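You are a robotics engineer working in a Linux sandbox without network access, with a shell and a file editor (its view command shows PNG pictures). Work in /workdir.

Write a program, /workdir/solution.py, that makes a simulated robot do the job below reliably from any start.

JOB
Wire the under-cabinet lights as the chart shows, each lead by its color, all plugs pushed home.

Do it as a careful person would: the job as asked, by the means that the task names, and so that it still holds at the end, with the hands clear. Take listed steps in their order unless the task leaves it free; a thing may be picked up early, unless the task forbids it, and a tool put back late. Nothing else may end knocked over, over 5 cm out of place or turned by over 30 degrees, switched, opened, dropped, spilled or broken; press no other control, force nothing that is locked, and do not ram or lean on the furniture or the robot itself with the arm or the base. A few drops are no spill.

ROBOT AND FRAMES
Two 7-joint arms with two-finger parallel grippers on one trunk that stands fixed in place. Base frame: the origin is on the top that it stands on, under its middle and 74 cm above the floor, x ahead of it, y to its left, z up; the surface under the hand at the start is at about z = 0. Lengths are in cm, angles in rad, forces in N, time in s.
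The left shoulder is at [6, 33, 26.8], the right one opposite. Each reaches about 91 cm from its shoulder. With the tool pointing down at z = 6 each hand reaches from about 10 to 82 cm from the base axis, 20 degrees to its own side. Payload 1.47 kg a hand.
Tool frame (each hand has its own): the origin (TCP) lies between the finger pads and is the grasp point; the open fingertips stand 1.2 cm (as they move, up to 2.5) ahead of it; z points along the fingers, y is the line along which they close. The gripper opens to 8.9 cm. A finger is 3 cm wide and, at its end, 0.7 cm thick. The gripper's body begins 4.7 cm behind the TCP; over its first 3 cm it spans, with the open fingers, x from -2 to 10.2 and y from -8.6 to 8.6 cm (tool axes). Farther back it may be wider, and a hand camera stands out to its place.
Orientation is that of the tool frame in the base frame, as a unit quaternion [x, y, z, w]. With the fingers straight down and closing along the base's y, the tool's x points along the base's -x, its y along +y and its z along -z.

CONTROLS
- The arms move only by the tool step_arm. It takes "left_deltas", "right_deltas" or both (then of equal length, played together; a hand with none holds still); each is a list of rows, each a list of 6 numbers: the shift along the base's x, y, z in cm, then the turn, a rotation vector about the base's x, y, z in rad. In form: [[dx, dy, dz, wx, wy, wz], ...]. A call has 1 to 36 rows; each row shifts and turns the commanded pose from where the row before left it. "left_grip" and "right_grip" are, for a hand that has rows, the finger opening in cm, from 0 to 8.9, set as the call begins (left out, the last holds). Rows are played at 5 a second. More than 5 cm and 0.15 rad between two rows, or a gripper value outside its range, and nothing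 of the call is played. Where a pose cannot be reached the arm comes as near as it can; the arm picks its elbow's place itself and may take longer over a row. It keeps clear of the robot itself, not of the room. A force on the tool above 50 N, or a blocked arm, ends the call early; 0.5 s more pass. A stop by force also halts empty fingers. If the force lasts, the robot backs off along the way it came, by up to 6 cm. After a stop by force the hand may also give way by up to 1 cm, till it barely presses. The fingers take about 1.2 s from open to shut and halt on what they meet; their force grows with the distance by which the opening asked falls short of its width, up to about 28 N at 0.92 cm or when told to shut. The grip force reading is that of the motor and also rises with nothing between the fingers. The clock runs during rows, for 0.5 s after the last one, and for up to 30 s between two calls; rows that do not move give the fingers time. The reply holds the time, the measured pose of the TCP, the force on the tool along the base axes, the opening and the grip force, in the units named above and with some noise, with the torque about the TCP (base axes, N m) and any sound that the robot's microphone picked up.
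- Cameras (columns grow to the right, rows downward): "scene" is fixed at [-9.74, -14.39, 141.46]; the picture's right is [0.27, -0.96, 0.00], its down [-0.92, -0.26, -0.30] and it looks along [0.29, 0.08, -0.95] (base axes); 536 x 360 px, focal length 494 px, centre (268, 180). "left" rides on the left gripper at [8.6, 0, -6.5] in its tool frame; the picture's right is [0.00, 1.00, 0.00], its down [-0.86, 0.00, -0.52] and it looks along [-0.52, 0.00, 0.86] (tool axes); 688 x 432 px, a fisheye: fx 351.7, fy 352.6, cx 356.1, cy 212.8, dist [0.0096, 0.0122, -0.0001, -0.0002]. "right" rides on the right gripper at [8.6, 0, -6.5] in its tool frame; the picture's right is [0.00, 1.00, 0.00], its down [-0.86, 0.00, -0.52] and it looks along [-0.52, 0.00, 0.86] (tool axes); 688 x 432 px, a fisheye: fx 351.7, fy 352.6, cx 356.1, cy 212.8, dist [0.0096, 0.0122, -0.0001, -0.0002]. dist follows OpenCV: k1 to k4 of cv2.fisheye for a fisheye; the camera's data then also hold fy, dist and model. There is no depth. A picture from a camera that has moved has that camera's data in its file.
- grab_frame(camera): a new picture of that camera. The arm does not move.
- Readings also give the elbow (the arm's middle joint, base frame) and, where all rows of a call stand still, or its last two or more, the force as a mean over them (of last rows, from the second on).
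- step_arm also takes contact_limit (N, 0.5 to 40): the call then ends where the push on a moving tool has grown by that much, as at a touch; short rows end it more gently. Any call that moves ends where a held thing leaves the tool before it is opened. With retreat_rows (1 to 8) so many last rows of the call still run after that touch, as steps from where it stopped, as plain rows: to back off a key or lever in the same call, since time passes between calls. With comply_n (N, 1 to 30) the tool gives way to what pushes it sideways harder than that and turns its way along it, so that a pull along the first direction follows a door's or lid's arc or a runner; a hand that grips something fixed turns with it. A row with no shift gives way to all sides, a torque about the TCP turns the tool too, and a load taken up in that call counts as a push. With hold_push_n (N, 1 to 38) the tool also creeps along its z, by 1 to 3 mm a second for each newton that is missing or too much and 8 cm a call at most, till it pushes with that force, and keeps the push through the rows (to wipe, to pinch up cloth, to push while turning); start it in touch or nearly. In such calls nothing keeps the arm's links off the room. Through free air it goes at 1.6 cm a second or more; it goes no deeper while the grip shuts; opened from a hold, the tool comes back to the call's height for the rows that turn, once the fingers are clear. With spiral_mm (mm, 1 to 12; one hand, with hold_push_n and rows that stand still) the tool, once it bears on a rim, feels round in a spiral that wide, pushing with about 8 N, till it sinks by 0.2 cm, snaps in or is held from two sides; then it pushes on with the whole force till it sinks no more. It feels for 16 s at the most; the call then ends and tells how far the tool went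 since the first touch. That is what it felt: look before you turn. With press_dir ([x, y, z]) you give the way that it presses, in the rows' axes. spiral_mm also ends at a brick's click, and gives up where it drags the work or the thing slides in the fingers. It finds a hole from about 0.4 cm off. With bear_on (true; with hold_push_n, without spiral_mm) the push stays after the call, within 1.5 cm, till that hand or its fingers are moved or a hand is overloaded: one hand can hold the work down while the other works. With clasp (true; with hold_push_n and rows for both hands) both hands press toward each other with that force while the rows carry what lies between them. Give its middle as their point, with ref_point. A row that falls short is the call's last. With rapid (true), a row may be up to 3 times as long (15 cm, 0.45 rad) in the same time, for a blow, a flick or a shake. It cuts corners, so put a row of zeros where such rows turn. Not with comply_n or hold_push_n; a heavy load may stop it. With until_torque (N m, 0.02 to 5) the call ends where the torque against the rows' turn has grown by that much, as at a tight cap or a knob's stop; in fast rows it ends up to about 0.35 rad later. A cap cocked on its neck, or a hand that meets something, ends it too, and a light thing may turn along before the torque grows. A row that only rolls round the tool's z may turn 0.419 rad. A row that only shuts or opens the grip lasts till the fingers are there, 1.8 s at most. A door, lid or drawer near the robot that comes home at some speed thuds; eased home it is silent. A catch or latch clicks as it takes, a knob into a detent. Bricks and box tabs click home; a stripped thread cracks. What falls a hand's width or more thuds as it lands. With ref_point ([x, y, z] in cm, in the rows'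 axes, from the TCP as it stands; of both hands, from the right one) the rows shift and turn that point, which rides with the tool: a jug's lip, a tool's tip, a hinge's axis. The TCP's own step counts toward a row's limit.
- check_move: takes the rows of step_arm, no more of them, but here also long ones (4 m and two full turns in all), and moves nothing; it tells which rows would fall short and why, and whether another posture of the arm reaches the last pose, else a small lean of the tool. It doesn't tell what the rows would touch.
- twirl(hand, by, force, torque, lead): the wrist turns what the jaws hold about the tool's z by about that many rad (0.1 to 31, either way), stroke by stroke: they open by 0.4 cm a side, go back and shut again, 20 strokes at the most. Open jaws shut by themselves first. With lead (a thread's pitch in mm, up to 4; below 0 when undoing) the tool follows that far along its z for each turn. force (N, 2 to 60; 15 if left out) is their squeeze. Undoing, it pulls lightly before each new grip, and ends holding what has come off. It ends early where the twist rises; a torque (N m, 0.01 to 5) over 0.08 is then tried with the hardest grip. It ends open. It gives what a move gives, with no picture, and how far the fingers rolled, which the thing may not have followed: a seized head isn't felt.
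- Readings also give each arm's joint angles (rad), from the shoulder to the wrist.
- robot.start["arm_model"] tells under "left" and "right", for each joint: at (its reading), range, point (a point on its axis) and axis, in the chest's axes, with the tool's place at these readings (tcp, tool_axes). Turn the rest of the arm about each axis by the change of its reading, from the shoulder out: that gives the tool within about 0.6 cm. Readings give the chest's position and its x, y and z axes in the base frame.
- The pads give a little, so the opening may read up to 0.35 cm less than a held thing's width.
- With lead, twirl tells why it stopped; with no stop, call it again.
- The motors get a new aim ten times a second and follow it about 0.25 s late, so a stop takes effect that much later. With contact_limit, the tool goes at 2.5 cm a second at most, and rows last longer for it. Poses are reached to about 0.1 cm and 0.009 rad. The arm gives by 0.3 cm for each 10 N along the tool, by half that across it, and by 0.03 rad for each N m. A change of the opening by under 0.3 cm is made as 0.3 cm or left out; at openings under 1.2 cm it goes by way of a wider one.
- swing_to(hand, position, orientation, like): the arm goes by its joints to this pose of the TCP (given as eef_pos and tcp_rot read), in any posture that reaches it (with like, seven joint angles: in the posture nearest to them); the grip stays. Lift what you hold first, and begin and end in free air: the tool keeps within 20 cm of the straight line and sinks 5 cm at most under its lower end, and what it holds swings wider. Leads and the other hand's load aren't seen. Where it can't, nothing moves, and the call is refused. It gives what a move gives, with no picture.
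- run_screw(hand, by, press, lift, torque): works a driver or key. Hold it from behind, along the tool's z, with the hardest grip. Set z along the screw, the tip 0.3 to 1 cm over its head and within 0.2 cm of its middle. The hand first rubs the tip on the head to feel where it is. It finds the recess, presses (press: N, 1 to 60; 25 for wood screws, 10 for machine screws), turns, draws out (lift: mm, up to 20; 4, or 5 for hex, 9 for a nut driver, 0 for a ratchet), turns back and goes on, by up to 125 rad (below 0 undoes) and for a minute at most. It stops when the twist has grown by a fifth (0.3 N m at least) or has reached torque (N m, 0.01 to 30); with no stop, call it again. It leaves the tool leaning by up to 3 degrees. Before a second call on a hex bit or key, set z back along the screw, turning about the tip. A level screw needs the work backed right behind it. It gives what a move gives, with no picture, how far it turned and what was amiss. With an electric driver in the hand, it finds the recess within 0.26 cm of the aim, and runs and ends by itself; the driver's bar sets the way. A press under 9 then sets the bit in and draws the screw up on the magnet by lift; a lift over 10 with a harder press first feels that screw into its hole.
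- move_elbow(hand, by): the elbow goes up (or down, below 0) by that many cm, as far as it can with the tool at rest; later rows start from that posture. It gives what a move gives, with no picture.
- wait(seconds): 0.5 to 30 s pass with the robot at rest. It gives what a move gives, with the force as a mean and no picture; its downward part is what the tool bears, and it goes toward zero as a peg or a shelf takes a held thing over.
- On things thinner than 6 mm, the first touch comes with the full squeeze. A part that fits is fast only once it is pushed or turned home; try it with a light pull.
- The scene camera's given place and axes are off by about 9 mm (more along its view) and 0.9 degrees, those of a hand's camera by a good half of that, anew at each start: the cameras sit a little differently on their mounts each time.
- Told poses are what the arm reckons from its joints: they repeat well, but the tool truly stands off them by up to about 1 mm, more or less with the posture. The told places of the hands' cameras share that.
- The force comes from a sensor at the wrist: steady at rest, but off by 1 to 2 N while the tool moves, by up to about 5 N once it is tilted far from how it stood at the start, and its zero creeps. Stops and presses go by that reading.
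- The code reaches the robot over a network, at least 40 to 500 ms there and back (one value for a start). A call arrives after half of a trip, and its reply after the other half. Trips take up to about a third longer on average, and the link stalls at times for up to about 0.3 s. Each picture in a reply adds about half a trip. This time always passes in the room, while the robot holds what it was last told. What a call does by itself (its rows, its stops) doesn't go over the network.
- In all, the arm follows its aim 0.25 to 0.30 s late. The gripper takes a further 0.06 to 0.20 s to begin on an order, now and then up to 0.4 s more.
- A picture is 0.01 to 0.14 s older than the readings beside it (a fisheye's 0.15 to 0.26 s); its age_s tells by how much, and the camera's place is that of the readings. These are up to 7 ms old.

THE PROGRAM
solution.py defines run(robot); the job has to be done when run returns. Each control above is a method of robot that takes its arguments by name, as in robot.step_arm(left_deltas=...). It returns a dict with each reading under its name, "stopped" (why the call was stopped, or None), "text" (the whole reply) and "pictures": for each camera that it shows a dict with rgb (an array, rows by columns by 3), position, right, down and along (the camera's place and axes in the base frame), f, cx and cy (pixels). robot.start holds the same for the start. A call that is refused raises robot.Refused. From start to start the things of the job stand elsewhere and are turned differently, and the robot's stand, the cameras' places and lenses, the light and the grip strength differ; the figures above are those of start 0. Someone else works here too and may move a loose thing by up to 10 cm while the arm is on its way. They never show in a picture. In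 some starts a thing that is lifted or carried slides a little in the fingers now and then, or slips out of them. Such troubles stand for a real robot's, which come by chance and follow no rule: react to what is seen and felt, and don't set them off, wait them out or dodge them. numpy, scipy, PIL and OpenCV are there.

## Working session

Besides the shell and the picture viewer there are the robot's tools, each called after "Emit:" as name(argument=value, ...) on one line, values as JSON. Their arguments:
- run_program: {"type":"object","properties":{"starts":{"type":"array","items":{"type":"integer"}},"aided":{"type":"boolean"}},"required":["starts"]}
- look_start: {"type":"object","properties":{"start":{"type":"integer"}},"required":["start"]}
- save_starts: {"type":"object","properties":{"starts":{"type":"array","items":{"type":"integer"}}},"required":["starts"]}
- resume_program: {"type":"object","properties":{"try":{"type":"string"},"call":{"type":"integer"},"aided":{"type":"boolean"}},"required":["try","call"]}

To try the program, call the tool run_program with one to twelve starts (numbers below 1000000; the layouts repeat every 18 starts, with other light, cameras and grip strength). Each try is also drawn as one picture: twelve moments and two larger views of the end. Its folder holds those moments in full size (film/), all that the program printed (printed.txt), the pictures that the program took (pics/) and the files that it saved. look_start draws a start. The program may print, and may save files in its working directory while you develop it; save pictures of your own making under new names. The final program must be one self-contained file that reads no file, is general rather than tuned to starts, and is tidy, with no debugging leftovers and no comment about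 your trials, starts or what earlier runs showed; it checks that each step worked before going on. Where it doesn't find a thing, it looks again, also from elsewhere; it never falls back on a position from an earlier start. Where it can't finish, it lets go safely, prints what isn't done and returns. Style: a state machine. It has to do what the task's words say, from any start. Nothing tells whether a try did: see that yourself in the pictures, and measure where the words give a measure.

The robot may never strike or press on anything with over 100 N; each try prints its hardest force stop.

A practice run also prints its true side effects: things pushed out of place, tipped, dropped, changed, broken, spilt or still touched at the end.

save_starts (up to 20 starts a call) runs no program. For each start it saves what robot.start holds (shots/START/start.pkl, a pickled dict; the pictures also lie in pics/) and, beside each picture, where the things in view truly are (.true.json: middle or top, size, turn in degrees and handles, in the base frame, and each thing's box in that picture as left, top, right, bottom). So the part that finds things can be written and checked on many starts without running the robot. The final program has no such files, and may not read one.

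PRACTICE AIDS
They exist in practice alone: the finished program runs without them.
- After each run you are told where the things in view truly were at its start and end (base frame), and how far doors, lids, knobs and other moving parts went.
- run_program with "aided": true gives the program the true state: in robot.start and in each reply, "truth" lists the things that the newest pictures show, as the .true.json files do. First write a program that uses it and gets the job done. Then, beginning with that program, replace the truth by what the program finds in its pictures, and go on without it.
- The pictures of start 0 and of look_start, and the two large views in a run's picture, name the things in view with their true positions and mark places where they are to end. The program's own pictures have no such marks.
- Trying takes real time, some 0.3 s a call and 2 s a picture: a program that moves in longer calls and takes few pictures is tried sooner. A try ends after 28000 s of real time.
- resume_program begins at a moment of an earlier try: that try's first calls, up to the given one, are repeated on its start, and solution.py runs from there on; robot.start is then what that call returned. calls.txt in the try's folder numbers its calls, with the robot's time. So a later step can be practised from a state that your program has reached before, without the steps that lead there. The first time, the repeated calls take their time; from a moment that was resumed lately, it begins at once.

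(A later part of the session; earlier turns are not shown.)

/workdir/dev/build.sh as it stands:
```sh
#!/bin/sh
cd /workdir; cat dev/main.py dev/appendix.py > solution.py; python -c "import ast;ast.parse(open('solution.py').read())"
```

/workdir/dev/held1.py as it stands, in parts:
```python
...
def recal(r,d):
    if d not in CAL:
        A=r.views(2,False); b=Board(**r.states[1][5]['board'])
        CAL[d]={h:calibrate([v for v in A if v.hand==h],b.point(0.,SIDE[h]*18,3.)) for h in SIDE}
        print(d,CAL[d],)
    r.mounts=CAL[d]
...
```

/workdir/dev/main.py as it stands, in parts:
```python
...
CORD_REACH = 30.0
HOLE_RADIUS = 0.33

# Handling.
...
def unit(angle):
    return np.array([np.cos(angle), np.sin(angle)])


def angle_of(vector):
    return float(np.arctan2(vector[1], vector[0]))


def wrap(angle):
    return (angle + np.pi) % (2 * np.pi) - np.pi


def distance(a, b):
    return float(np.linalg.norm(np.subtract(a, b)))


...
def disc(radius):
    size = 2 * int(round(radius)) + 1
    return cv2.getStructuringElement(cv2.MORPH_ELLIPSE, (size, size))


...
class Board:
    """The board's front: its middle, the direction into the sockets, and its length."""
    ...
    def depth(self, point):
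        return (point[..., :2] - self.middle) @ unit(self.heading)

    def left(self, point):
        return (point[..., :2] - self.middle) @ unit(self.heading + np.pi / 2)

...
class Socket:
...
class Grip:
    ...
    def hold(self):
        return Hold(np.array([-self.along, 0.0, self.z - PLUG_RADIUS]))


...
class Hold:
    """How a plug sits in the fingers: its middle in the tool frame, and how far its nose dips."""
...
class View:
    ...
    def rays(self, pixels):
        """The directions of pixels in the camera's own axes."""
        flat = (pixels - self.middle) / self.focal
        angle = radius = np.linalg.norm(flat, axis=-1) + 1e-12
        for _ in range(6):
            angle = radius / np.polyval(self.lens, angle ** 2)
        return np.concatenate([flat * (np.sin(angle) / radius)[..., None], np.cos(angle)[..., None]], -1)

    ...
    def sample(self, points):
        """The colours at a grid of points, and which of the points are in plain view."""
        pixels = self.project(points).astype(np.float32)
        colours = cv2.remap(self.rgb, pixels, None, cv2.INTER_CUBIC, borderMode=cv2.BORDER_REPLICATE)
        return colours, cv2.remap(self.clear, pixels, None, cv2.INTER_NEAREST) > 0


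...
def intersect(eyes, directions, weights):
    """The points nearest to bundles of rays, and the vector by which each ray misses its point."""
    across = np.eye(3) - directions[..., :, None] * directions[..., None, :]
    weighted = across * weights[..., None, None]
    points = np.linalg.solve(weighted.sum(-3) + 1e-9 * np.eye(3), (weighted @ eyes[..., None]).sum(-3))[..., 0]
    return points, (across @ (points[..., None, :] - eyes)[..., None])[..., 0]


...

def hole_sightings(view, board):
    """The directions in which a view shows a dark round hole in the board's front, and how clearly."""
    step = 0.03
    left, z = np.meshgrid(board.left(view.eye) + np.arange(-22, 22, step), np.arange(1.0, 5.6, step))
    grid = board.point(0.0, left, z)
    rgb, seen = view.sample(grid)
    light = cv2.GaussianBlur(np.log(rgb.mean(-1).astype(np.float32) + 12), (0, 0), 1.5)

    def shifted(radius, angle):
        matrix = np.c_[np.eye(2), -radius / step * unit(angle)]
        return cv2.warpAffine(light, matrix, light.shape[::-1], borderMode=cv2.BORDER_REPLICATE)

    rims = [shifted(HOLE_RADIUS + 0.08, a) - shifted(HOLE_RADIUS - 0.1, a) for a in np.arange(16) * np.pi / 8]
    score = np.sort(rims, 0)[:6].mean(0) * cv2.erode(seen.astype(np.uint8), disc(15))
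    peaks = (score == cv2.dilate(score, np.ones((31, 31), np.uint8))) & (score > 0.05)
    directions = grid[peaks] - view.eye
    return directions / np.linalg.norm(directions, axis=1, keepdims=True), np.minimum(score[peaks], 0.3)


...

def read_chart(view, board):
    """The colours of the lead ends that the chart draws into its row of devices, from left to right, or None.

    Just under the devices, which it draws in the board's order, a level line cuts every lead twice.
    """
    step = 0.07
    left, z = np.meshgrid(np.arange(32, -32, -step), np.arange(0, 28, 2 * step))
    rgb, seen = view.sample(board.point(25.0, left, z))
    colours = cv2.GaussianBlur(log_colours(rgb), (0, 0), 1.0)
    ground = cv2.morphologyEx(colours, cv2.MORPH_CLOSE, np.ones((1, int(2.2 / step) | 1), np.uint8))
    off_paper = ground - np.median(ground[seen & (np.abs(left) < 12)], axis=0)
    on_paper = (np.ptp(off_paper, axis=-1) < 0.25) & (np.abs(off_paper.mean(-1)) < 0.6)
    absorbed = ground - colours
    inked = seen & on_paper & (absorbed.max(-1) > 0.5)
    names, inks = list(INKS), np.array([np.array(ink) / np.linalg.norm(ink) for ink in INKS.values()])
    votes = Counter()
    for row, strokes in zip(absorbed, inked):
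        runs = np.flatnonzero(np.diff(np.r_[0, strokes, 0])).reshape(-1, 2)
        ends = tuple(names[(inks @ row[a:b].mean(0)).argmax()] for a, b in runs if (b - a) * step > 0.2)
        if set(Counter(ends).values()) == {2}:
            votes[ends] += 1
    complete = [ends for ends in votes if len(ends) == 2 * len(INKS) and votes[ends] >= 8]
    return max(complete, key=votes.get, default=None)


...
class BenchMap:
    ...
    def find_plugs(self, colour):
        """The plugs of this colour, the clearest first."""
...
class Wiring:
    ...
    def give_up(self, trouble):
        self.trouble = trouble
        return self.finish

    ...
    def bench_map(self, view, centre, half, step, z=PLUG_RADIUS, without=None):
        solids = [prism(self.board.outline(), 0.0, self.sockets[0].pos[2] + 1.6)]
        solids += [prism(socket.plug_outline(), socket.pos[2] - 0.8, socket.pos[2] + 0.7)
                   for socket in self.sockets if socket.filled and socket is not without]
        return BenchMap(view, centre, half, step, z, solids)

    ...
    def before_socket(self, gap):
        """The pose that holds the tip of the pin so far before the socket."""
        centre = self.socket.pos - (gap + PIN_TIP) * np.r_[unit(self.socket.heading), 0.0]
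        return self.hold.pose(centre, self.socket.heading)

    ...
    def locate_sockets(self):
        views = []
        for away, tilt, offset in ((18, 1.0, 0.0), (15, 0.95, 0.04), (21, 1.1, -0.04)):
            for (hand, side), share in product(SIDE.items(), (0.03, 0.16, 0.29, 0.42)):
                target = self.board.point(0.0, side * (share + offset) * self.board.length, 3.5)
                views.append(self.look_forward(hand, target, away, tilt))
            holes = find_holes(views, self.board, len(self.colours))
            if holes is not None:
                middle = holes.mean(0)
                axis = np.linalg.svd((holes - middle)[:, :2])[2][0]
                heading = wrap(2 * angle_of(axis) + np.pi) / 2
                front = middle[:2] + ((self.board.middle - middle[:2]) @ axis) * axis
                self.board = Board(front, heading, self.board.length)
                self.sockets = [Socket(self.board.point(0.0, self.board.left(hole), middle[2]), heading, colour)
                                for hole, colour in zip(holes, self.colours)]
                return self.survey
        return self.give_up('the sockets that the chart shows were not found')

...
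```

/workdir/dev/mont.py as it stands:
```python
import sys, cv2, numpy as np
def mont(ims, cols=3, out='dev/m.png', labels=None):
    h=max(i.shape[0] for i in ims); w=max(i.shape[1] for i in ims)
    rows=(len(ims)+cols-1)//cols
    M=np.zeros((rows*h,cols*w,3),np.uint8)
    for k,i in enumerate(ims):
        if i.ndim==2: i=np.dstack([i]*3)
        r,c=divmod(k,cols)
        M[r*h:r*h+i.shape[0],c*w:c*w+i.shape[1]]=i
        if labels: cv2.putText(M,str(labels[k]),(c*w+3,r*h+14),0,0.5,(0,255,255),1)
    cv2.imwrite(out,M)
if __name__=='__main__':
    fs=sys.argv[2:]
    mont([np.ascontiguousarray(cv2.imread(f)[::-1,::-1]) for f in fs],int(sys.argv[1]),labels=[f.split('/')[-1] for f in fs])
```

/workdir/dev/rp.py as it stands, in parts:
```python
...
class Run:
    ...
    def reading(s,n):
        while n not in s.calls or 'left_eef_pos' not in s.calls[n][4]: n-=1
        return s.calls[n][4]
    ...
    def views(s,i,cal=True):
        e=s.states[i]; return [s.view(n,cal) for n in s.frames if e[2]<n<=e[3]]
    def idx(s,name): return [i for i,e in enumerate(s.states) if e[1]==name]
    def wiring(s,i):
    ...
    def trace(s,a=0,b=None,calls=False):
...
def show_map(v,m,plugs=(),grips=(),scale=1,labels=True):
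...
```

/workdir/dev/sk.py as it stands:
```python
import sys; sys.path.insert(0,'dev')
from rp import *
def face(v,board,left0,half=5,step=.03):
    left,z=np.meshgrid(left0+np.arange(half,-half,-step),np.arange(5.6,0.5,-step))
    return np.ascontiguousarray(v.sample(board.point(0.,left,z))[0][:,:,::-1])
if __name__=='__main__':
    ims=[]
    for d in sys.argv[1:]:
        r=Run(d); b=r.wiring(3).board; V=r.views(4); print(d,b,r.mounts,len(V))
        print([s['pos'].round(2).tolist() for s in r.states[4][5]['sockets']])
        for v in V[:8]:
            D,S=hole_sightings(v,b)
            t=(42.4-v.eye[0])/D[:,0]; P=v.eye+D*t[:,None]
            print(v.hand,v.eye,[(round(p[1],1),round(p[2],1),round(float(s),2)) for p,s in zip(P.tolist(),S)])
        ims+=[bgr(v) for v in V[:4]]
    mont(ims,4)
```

View /workdir/dev/m.png

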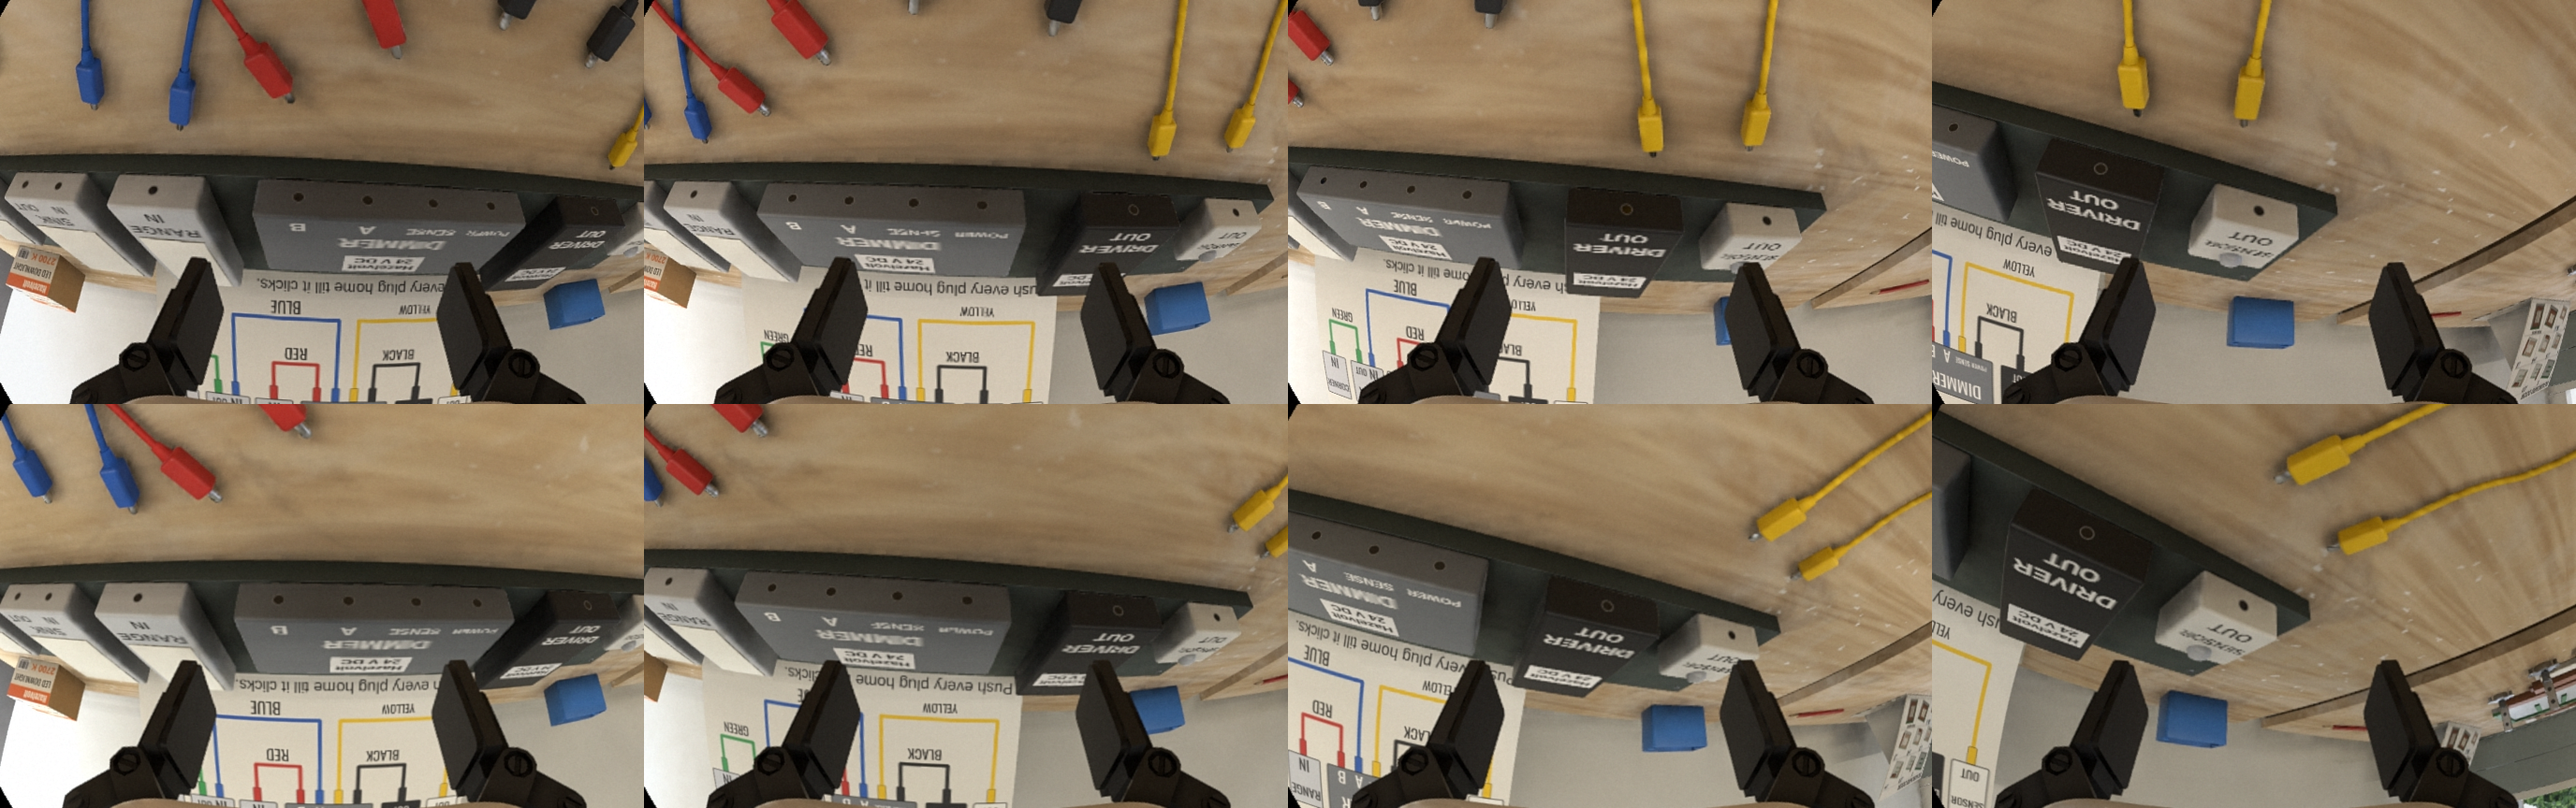

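```bash
cd /workdir; cat > dev/sk2.py <<'E'
import sys; sys.path.insert(0,'dev')
from sk import *
ims=[]
for d,yc,xf in (('010_start0',-10,42.4),('010_start3',2,42.4),('011_start19',2,42.4),('011_start22',2,42.4),('011_start23',12,42.4),('011_start28',-3,37.4)):
    r=Run(d); V=r.views(4)[:4]; b=Board(np.array([xf,yc]),0.,78)
    for v,l in [(v,22.5) for v in V[1:]]+[(V[1],12.3),(V[3],32.5)]:
        f=face(v,b,l,2.5,.02)[20:200]; f=(255*(f/255.)**.6).astype(np.uint8); ims.append(f)
mont(ims,5)
E
python dev/sk2.py
```

```text
(no output)
```

View /workdir/dev/m.png

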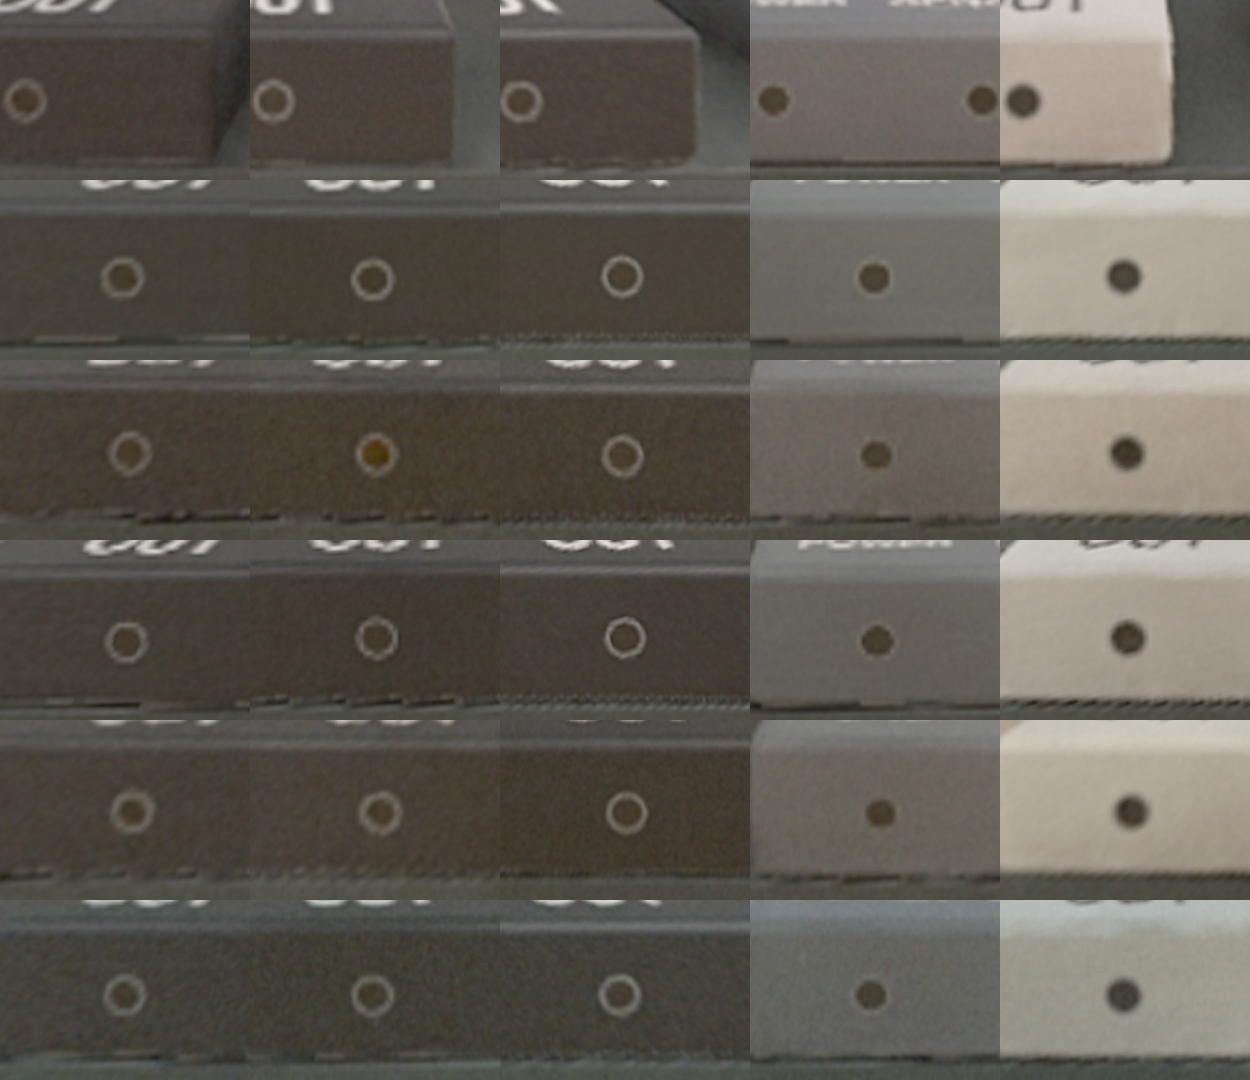

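```bash
cd /workdir; python - <<'E'
s=open('dev/main.py').read()
def rep(a,b,n=1):
    global s
    assert s.count(a)==n,(s.count(a),a)
    s=s.replace(a,b)
def between(a,b,new):
    global s
    i=s.index(a); j=s.index(b,i)
    s=s[:i]+new+s[j:]
between("def hole_sightings","def read_chart",'''def hole_likeness(view, grid):
    """How clearly a view shows a dark disc in a lighter rim at each point of an upright grid, and where it sees."""
    step = distance(grid[0, 0], grid[0, 1])
    rgb, seen = view.sample(grid)
    light = cv2.GaussianBlur(np.log(rgb.mean(-1).astype(np.float32) + 12), (0, 0), 0.045 / step)

    def shifted(radius, angle):
        matrix = np.c_[np.eye(2), -radius / step * unit(angle)]
        return cv2.warpAffine(light, matrix, light.shape[::-1], borderMode=cv2.BORDER_REPLICATE)

    rims = [shifted(RIM_RADIUS, angle) - shifted(RIM_RADIUS / 2, angle) for angle in np.arange(16) * np.pi / 8]
    return np.sort(rims, 0)[:6].mean(0), cv2.erode(seen.astype(np.uint8), disc(0.45 / step))


def peaks_of(score, size, least):
    return (score == cv2.dilate(score, np.ones((size, size), np.uint8))) & (score > least)


def find_front(views, board):
    """The board as its clearest holes show it, and their height. None where too few of them lie on a line."""
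    eyes, sightings = [], []
    for view in views:
        grid = board.point(0.0, *np.meshgrid(board.left(view.eye) + np.arange(-20, 20, 0.03), np.arange(1, 5.6, 0.03)))
        directions = grid[peaks_of(np.multiply(*hole_likeness(view, grid)), 31, 0.2)] - view.eye
        if len(directions):
            eyes.append(view.eye)
            sightings.append(directions / np.linalg.norm(directions, axis=1, keepdims=True))
    candidates = []
    for a, b in combinations(range(len(eyes)), 2):
        pairs = np.array(list(product(sightings[a], sightings[b])))
        points, misses = intersect(np.array([eyes[a], eyes[b]]), pairs, np.ones(pairs.shape[:2]))
        for point in points[(np.linalg.norm(misses[:, 0], axis=1) < 0.1) & (np.abs(board.depth(points)) < 4)]:
            offsets = [np.linalg.norm(np.cross(rays, point - eye), axis=1) for eye, rays in zip(eyes, sightings)]
            nearest = np.array([rays[offset.argmin()] for rays, offset in zip(sightings, offsets)])
            agree = np.array([offset.min() < 0.2 for offset in offsets], float)
            candidates.append((agree.sum(), intersect(np.array(eyes), nearest, agree)[0]))
    holes = []
    for _, point in sorted(candidates, key=lambda candidate: -candidate[0]):
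        if len(holes) < 14 and all(distance(point, hole) > 1.0 for hole in holes):
            holes.append(point)
    holes = np.array(holes)
    lines = [holes[np.linalg.norm(np.cross(holes - a, b - a), axis=1) / distance(a, b) < 0.25]
             for a, b in combinations(holes, 2)]
    line = max(lines, key=len, default=[])
    if len(line) < 6:
        return None
    middle = line.mean(0)
    axis = np.linalg.svd((line - middle)[:, :2])[2][0]
    front = middle[:2] + ((board.middle - middle[:2]) @ axis) * axis
    return Board(front, wrap(2 * angle_of(axis) + np.pi) / 2, board.length), middle[2]


def find_holes(views, board, height, wanted):
    """The holes on which the views agree, from left to right. None unless just the wanted number stands out."""
    half = board.length / 2 + 2
    grid = board.point(0.0, *np.meshgrid(np.arange(half, -half, -0.03), height + np.arange(-0.75, 0.75, 0.03)))
    total, weights = 0.0, 1e-3
    for view in views:
        likeness, seen = hole_likeness(view, grid)
        weight = seen * (20 / np.linalg.norm(grid - view.eye, axis=-1)) ** 6
        total, weights = total + weight * likeness, weights + weight
    score = (total / weights)[18:-18]
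    rows, columns = np.nonzero(peaks_of(score, 61, 0.0))
    clarity = np.r_[score[rows, columns], np.zeros(wanted + 1)]
    order = np.argsort(-clarity)
    if clarity[order[wanted - 1]] < max(2.5 * clarity[order[wanted]], 0.05):
        return None
    return [board.point(0.0, board.left(grid[0, column]), height) for column in np.sort(columns[order[:wanted]])]


''')
rep("HOLE_RADIUS = 0.33\n","RIM_RADIUS = 0.39           # of the bright ring round a socket's hole\n")
between("            holes = find_holes(views, self.board, len(self.colours))","                return self.survey\n        return self.give_up('the sockets",'''            front = find_front(views, self.board)
            holes = front and find_holes(views, *front, len(self.colours))
            if holes:
                self.board = front[0]
                self.sockets = [Socket(hole, self.board.heading, colour) for hole, colour in zip(holes, self.colours)]
''')
open('dev/main.py','w').write(s)
open('/tmp/dbg.py','w').write(s.replace("    if clarity[order[wanted - 1]] <","    print(clarity[order[:wanted+3]])\n    if clarity[order[wanted - 1]] <"))
E
cat > dev/sk3.py <<'E'
import sys; sys.path.insert(0,'dev'); sys.path.insert(0,'/tmp')
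from held1 import *
import dbg
np.set_printoptions(precision=2)
for d in ('010_start0','010_start3','011_start19','011_start22','011_start23','011_start28'):
    r=Run(d)
    if d<'011': recal(r,d)
    V=r.views(4)[:8]; t=time.time(); f=find_front(V,r.wiring(3).board); print(d,f); H=dbg.find_holes(V,*f,10); print(np.array(H)[:,1],np.array(H)[[0,-1],0],time.time()-t)
E
python dev/sk3.py
```

```text
010_start0 {'left': array([-0.09, -0.02, -0.06,  0.01,  0.  ,  0.  ]), 'right': array([ 0.47,  0.53,  0.4 , -0.  ,  0.01,  0.01])}
010_start0 (Board(middle=array([42.37, -7.44]), heading=-0.003067486916386697, length=76.84577941894531), np.float64(3.2634208268045426))
[0.93 0.89 0.88 0.8  0.71 0.63 0.56 0.48 0.46 0.2  0.02 0.01 0.01]
[ 24.58  14.56   4.36   0.19  -4.01  -8.18 -17.93 -26.81 -30.98 -40.25] [42.46 42.26] 0.557410478591919
010_start3 {'left': array([ 0.12,  0.03,  0.38, -0.01,  0.01,  0.01]), 'right': array([-0.53,  0.26,  0.47, -0.01, -0.01, -0.  ])}
010_start3 (Board(middle=array([42.35,  1.66]), heading=-0.0019246319501675657, length=79.63783264160156), np.float64(3.2180137219965887))
[0.92 0.86 0.77 0.76 0.75 0.61 0.55 0.54 0.51 0.3  0.03 0.02 0.02]
[ 34.54  24.58  14.35  10.15   5.98   1.75  -7.97 -16.85 -21.05 -30.44] [42.41 42.28] 0.5401818752288818
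011_start19 (Board(middle=array([42.47,  1.35]), heading=-0.002205348854372513, length=77.6004409790039), np.float64(3.203110462912038))
[0.95 0.83 0.8  0.8  0.77 0.59 0.59 0.54 0.53 0.24 0.04 0.01 0.01]
[ 34.53  24.51  14.28  10.08   5.85   1.65  -8.07 -16.95 -21.15 -30.54] [42.55 42.4 ] 0.5426197052001953
011_start22 (Board(middle=array([42.43,  1.7 ]), heading=0.0032472382538204503, length=77.58173370361328), np.float64(3.218172342570848))
[0.98 0.88 0.78 0.76 0.73 0.7  0.61 0.56 0.56 0.2  0.03 0.02 0.01]
[ 34.42  24.49  14.29  10.09   5.92   1.72  -7.97 -16.85 -21.05 -30.5 ] [42.32 42.53] 0.5494422912597656
011_start23 (Board(middle=array([42.38, 12.  ]), heading=0.002537020952226854, length=77.33718872070312), np.float64(3.312436616987069))
[0.95 0.85 0.83 0.83 0.79 0.49 0.44 0.44 0.4  0.13 0.03 0.02 0.02]
[ 44.27  34.46  24.23  20.06  15.89  11.69   2.06  -6.85 -11.05 -20.44] [42.3  42.47] 0.5458977222442627
011_start28 (Board(middle=array([37.48, -3.25]), heading=-0.0014731565753358655, length=78.49998474121094), np.float64(3.223904832288763))
[1.   0.88 0.86 0.81 0.73 0.53 0.53 0.49 0.48 0.33 0.03 0.02 0.02]
[ 29.57  19.58   9.38   5.18   0.98  -3.25 -12.97 -21.88 -26.08 -35.5 ] [37.53 37.43] 0.5371105670928955
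```

```bash
cd /workdir; python - <<'E'
import sys; sys.path.insert(0,'dev')
from rp import *
r=Run('011_start19')
r.trace(33,39,True)
print()
r=Run('011_start28'); i=r.idx('try_seat')[0]; print(r.states[i][5]['socket']); r.trace(i,i+1,True)
r=Run('011_start22'); r.trace(5,7); r.trace(52,58)
ims=[]
for i in (5,6,52,53,55,57):
    v=r.views(i)[0]; w=r.wiring(i)
    m=w.bench_map(v,(36,17),(8,8),0.06); P=m.find_plugs('black'); print(i,[(p.centre,round(p.score,2)) for p in P])
    ims.append(np.hstack(show_map(v,m,P,scale=1.3)))
mont(ims,2)
E
```

```text
33 carry [177-180] push_home 
      178 418.3 [34.78, -0.1, 7.99] gap 1.23 F [0.7, 0.6, 0.2]  
      179 424.8 [36.65, -12.79, 8.01] gap 1.23 F [0.7, 0.6, 0.3]  
34 push_home [180-185] carry 
      181 427.9 [36.86, -12.82, 5.06] gap 1.23 F [0.7, 0.6, 0.5]  
      182 430.1 [38.95, -12.78, 5.04] gap 1.23 F [0.5, 0.6, 0.3]  
      183 437.4 [41.76, -13.17, 4.83] gap 1.23 F [-0.2, 0.6, 0.6] stopped in row 4 (right hand): it sank and bears again, or i 
      184 444.9 [40.52, -13.16, 4.85] gap 1.23 F [0.7, 0.2, 0.1]  
      185 447.9 [36.43, -12.78, 5.02] gap 1.23 F [0.8, 0.3, 0.1]  
35 carry [185-188] push_home 
      186 450.4 [36.4, -12.78, 7.99] gap 1.23 F [0.4, 0.3, 0.1]  
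      187 451.8 [36.39, -12.78, 7.98] gap 1.23 F [0.5, 0.4, 0.0]  
36 push_home [188-193] carry 
      189 454.9 [37.0, -12.73, 5.16] gap 1.23 F [0.7, 0.4, -0.1]  
      190 457.0 [38.98, -12.86, 5.15] gap 1.23 F [0.5, 0.6, 0.1]  
      191 476.1 [41.72, -13.14, 5.22] gap 1.23 F [-5.3, 2.1, 2.0]  
      192 483.8 [40.75, -13.32, 5.19] gap 1.23 F [0.4, 0.5, 0.1]  
      193 486.8 [36.32, -12.77, 5.17] gap 1.23 F [0.7, 0.5, 0.1]  
37 carry [193-196] push_home 
      194 489.2 [36.36, -12.77, 7.98] gap 1.23 F [0.3, 0.3, -0.2]  
      195 490.7 [36.35, -12.77, 7.96] gap 1.23 F [0.2, 0.4, -0.1]  
38 push_home [196-204] survey 
      197 493.9 [36.94, -12.8, 5.06] gap 1.23 F [0.8, 0.6, 0.0]  
      198 495.9 [38.9, -12.86, 5.02] gap 1.23 F [0.7, 0.2, -0.2]  
      199 515.0 [41.7, -13.2, 4.98] gap 1.23 F [-8.5, 3.7, 7.1]  
      200 516.4 [41.7, -13.2, 4.96] gap 1.23 F [0.1, 0.0, 0.3] stopped in row 2 (right hand): the force on the tool changed 
      201 523.1 [41.69, -13.08, 4.9] gap 2.04 F [0.9, 3.5, -1.4]  
      202 524.4 [41.67, -13.08, 4.95] gap 2.07 F [-0.3, 1.0, 1.0] stopped in row 1 (right hand): the force on the tool changed 
      203 531.0 [41.67, -13.1, 4.94] gap 2.19 F [0.0, 2.9, -0.1]  
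      204 533.3 [41.73, -13.22, 10.97] gap 4.53 F [0.8, 0.2, 0.4]  

{'pos': array([ 37.47, -35.48,   3.22]), 'heading': -0.00031672511900615596, 'colour': 'green', 'filled': True, 'proven': True}
57 try_seat [256-267] inspect 
      257 565.5 [35.2, -35.52, 11.04] gap 4.51 F [0.6, 0.0, 0.0]  
      258 567.5 [35.21, -35.53, 11.04] gap 2.24 F [0.3, 0.1, 0.0]  
      259 569.7 [35.16, -35.52, 8.01] gap 2.24 F [0.5, 0.2, 0.0]  
      260 572.1 [35.15, -35.42, 5.4] gap 2.24 F [0.5, 0.2, 0.3]  
      261 574.4 [35.15, -35.51, 5.37] gap 1.23 F [0.6, -1.1, 0.0]  
      262 576.2 [35.13, -35.53, 5.36] gap 1.23 F [1.1, -0.6, 0.2] stopped in row 6 (right hand): the force on the tool changed 
      263 578.8 [35.57, -35.49, 5.44] gap 1.23 F [-0.2, -0.7, 0.1] stopped in row 4 (right hand): it sank and bears again, or i snap
      264 580.9 [35.57, -35.5, 5.44] gap 2.45 F [0.4, 0.0, -0.1]  
      265 582.9 [35.52, -35.51, 7.93] gap 2.45 F [0.3, 0.0, -0.1]  
      266 584.9 [35.52, -35.51, 7.92] gap 4.51 F [0.4, 0.2, 0.3]  
      267 586.5 [35.61, -35.52, 11.04] gap 4.51 F [0.3, 0.1, -0.3]  
5 survey [53-56] approach left black [36.9 17.5] h-0.06 sc1.18 ->y24.5 firm -0.6 z2.70 c0.01
6 approach [56-58] survey 
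52 survey [238-241] approach left black [37.   17.51] h-0.12 sc1.05 ->y24.5 firm -0.6 z2.70 c0.41
53 approach [241-243] survey 
54 survey [243-246] approach left black [23.8  67.48] h0.67 sc0.59 ->y24.5 body 0.4 z2.70 c8.72
55 approach [246-248] survey 
56 survey [248-251] approach left black [36.9  17.45] h-0.12 sc1.00 ->y24.5 firm -0.7 z3.05 c1.45
57 approach [251-253] survey 
5 [(array([36.94, 17.52]), 1.18), (array([36.58, 11.52]), 1.14)]
6 []
52 [(array([37.  , 17.58]), 1.1)]
53 []
55 []
57 []
```

View /workdir/dev/m.png

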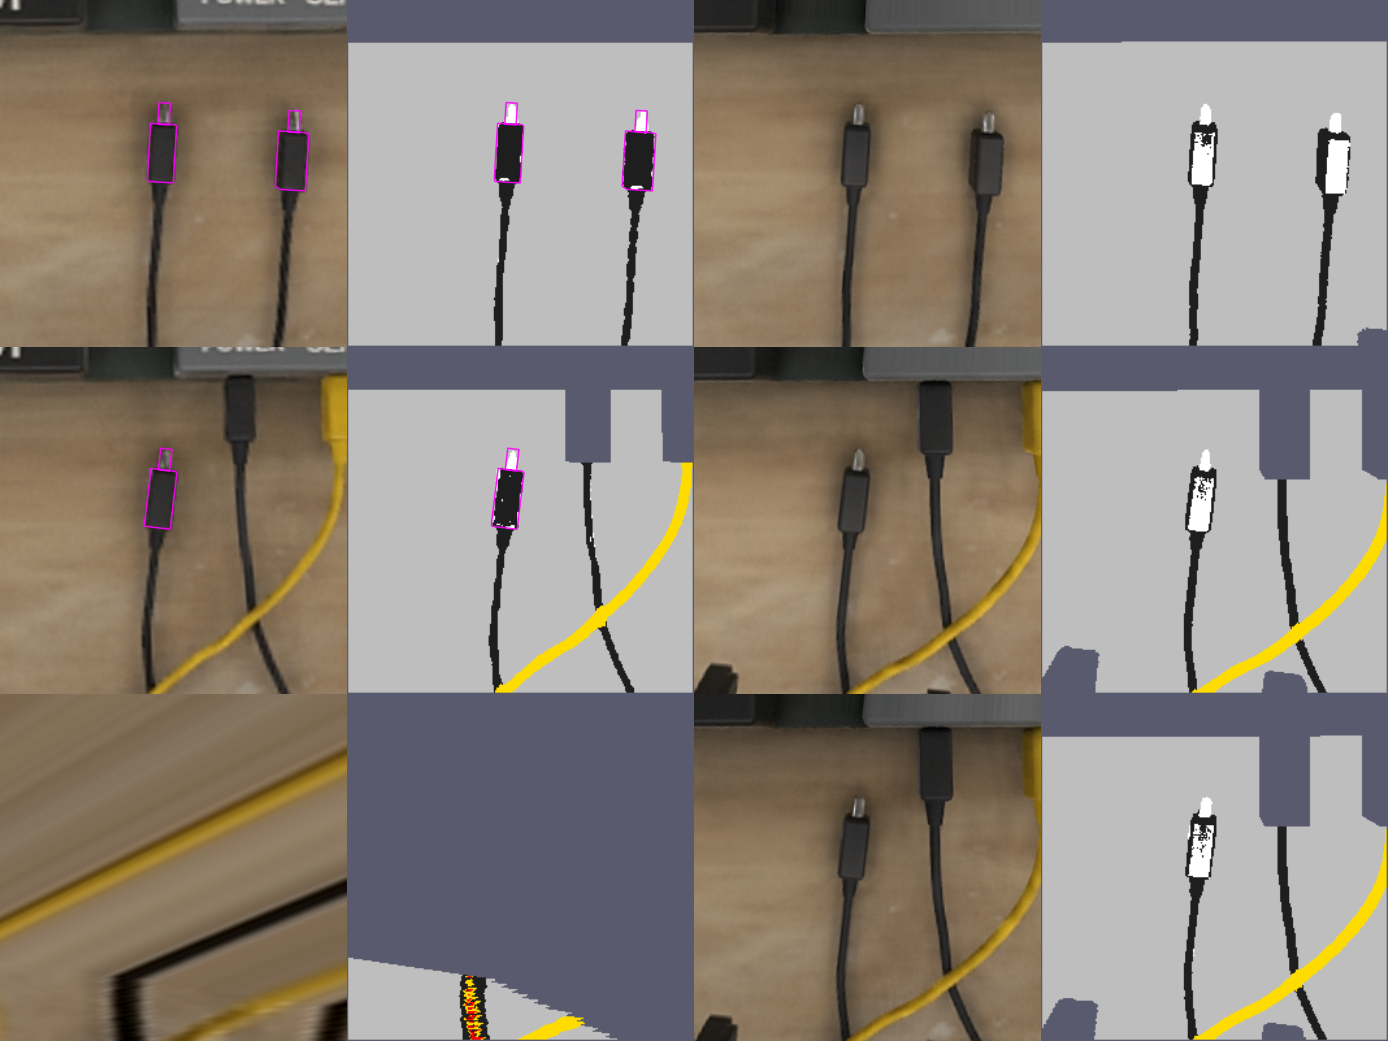

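```bash
cd /workdir; python - <<'E'
import sys; sys.path.insert(0,'dev')
from rp import *
r=Run('011_start28')
for i in r.idx('push_home'):
    d=r.states[i][5]
    if d['socket']['pos'][1]<-35:
        r.trace(i-3,i+1,True); print(d['hold'])
        for n in range(r.states[i][2]+1,r.states[i][3]+1):
            if 'spiral_mm' in r.calls[n][3]: print(r.calls[n][4]['text'])
for n in r.frames:
    for t in r.calls[n][4].get('truth') or []:
        if t['name']=='green plug' and t['centre'][1]<-33 and t['centre'][0]>34: print(n,t['centre'],t['tilt'],end='; ')
print()
import re
for d in ('011_start19','011_start22','011_start28'):
    r=Run(d)
    for i in r.idx('push_home'):
        e=r.states[i]; w=r.wiring(i); w.hold=Hold(**e[5]['hold'])
        for n in range(e[2]+1,e[3]+1):
            c=r.calls[n]
            if 'spiral_mm' in c[3]:
                q=c[4]; h=w.hand; print(d[-2:],n,h[0],w.socket.colour[:3],np.array(q[h+'_eef_pos'])-w.before_socket(-1).pos,round(np.degrees(w.hold.dip)),q[h+'_finger_gap'],round(q['time_s']-r.reading(n-1)['time_s'],1),q.get('heard'),(q['stopped'] or '')[30:60])
E
```

```text
26 approach [136-138] grasp right green [ 24.4  -24.88] h-0.12 sc1.21 ->y-35.5 firm -0.6 z2.70 c0.07
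      137 289.3 [23.42, -24.79, 18.07] gap 4.51 F [0.2, 0.0, -0.2]  
27 grasp [138-142] carry 
      139 291.7 [23.43, -24.78, 18.07] gap 2.24 F [0.3, 0.0, 0.1]  
      140 298.4 [23.83, -24.85, 6.56] gap 2.24 F [0.3, -0.4, 0.2]  
      141 301.5 [23.91, -24.83, 2.65] gap 2.24 F [0.4, 0.0, 0.0]  
      142 303.5 [23.91, -24.83, 2.64] gap 1.23 F [0.3, 0.2, -0.3]  
28 carry [142-145] push_home 
      143 306.7 [23.86, -24.81, 8.01] gap 1.23 F [0.2, 0.0, -0.3]  
      144 313.0 [31.52, -35.51, 8.02] gap 1.23 F [0.2, 0.0, -0.4]  
29 push_home [145-153] survey 
      146 315.4 [32.11, -35.39, 5.3] gap 1.23 F [0.0, 0.1, 0.0]  
      147 317.2 [34.15, -35.49, 5.36] gap 1.23 F [0.3, 0.0, -0.3]  
      148 331.7 [35.61, -35.59, 5.61] gap 1.23 F [-1.8, 0.1, -0.2] stopped in row 4 (right hand): it sank and bears again, or i 
      149 333.8 [35.58, -35.59, 5.59] gap 1.23 F [-0.1, -0.1, -0.3] stopped in row 8 (right hand): the force on the tool changed 
      150 335.8 [35.6, -35.59, 5.59] gap 2.45 F [0.1, 0.2, -0.3]  
      151 337.8 [35.6, -35.58, 8.13] gap 2.45 F [0.4, 0.2, -0.2]  
      152 339.8 [35.6, -35.58, 8.13] gap 4.51 F [0.2, 0.1, -0.1]  
      153 341.3 [35.6, -35.59, 10.97] gap 4.51 F [0.2, 0.0, -0.2]  
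{'centre': array([0.56, 0.03, 2.12]), 'dip': np.float64(0.020000000000000136)}
time_s: 331.7
left_eef_pos: [30.1, 56.08, 25.98]
left_tcp_rot: [1.0, 0.002, 0.002, -0.003]
left_contact_force: [0.1, 0.1, 0.0]
left_mean force: [0.1, 0.04, 0.02]
left_moment: [0.0, 0.01, -0.01]
left_finger_gap: 4.51
left_grip_force: 0.0
left_joint angles: [0.105, -0.672, -0.695, 2.393, -0.429, 1.316, -0.356]
left_elbow: [-8.69, 37.89, 52.19]
right_eef_pos: [35.61, -35.59, 5.61]
right_tcp_rot: [0.998, 0.007, -0.068, -0.007]
right_contact_force: [-1.8, 0.1, -0.2]
right_mean force: [-9.17, 0.59, -0.84]
right_moment: [0.02, 0.0, 0.01]
right_finger_gap: 1.23
right_grip_force: 28.1
right_joint angles: [1.374, -1.37, -1.461, 2.613, -1.262, 1.532, 0.82]
right_elbow: [5.51, -62.08, 33.21]
right joints allow a turn about the tool's z of: [2.967, -3.84]
the right tool went since the first touch: [0.87, -0.07, 0.37]
chest position: [-0.0, -0.01, 26.81]
chest axes: [[1.0, 0.0001, 0.0], [-0.0001, 1.0, 0.0], [0.0, 0.0, 1.0]]
stopped in row 4 (right hand): it sank and bears again, or is held from two sides; the commanded pose is now the measured one
155 [35.8, -35.5, 3.2] 89; 156 [35.8, -35.5, 3.2] 89; 158 [35.8, -35.5, 3.2] 89; 166 [35.8, -35.5, 3.2] 89; 176 [35.8, -35.5, 3.2] 89; 177 [35.8, -35.5, 3.2] 89; 179 [35.8, -35.5, 3.2] 89; 186 [35.8, -35.5, 3.2] 89; 196 [35.8, -35.5, 3.2] 89; 197 [35.8, -35.5, 3.2] 89; 199 [35.8, -35.5, 3.2] 89; 206 [35.8, -35.5, 3.2] 89; 216 [35.8, -35.5, 3.2] 89; 217 [35.8, -35.5, 3.2] 89; 219 [35.8, -35.5, 3.2] 89; 226 [35.8, -35.5, 3.2] 89; 235 [35.8, -35.5, 3.2] 89; 236 [35.8, -35.5, 3.2] 89; 238 [35.8, -35.5, 3.2] 89; 246 [35.8, -35.5, 3.2] 89; 255 [35.8, -35.5, 3.2] 89; 256 [35.8, -35.5, 3.2] 89; 269 [36.1, -35.5, 3.3] 88; 270 [36.1, -35.5, 3.3] 88; 
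19 85 l yel [ 0.59 -0.01 -0.07] -1 1.23 4.8 snap it sank and bears again, or is
19 105 r gre [0.19 0.01 0.04] 1 1.23 4.4 snap  it sank and bears again, or i
19 125 r blu [0.15 0.   0.1 ] 1 1.23 4.7 snap  it sank and bears again, or i
19 144 l bla [ 0.05 -0.03  0.06] -1 1.23 4.3 snap it sank and bears again, or is
19 163 l bla [0.11 0.   0.04] 0 1.23 4.6 snap it sank and bears again, or is
19 183 r red [ 1.35 -0.38 -0.23] 1 1.23 7.3 None  it sank and bears again, or i
19 191 r red [ 1.3  -0.34  0.09] 3 1.23 19.1 None 
19 199 r red [ 1.32 -0.37 -0.05] 1 1.23 19.1 None 
19 219 r gre [ 0.13 -0.03  0.04] 1 1.23 5.3 snap  it sank and bears again, or i
19 238 l yel [ 0.09 -0.    0.06] -1 1.23 4.4 snap it sank and bears again, or is
19 258 r red [0.12 0.01 0.1 ] 0 1.23 5.1 snap  it sank and bears again, or i
19 277 r blu [0.2  0.05 0.18] -1 1.23 5.5 snap  it sank and bears again, or i
22 74 r red [ 0.13  0.04 -0.03] 0 1.22 4.4 snap  it sank and bears again, or i
22 93 l red [ 0.12 -0.03  0.03] -2 1.22 5.0 snap it sank and bears again, or is
22 114 l yel [0.2  0.08 0.08] -1 1.22 4.5 snap it sank and bears again, or is
22 134 r blu [0.19 0.04 0.14] -1 1.22 3.4 snap  it sank and bears again, or i
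22 154 r blu [ 0.02  0.03 -0.05] 1 1.22 4.0 snap  it sank and bears again, or i
22 174 r gre [ 0.03 -0.03  0.03] 1 1.22 4.1 snap  it sank and bears again, or i
22 195 r gre [-0.02  0.08 -0.  ] -1 1.22 4.1 snap  it sank and bears again, or i
22 215 l bla [0.11 0.03 0.09] 0 1.22 4.3 snap it sank and bears again, or is
22 234 l yel [0.12 0.04 0.06] -1 1.22 5.1 snap it sank and bears again, or is
28 68 r red [ 0.12 -0.09  0.08] 1 1.23 5.3 snap  it sank and bears again, or i
28 88 r red [ 0.12 -0.02  0.1 ] 0 1.23 3.6 snap  it sank and bears again, or i
28 108 l yel [ 0.04 -0.07  0.02] -1 1.23 4.6 snap it sank and bears again, or is
28 129 r blu [ 0.09 -0.03  0.08] 0 1.23 5.2 snap  it sank and bears again, or i
28 148 r gre [ 0.04 -0.14  0.28] 1 1.23 14.5 None  it sank and bears again, or i
28 170 r blu [ 0.12 -0.03  0.07] 0 1.23 3.4 snap  it sank and bears again, or i
28 190 l bla [ 0.08 -0.07  0.09] -1 1.23 4.4 snap it sank and bears again, or is
28 210 r gre [0.22 0.01 0.22] 5 1.23 4.4 snap  it sank and bears again, or i
28 229 l yel [ 0.11 -0.09  0.04] -1 1.23 4.1 snap it sank and bears again, or is
28 249 l bla [ 0.15 -0.05  0.09] -1 1.23 4.4 snap it sank and bears again, or is
```

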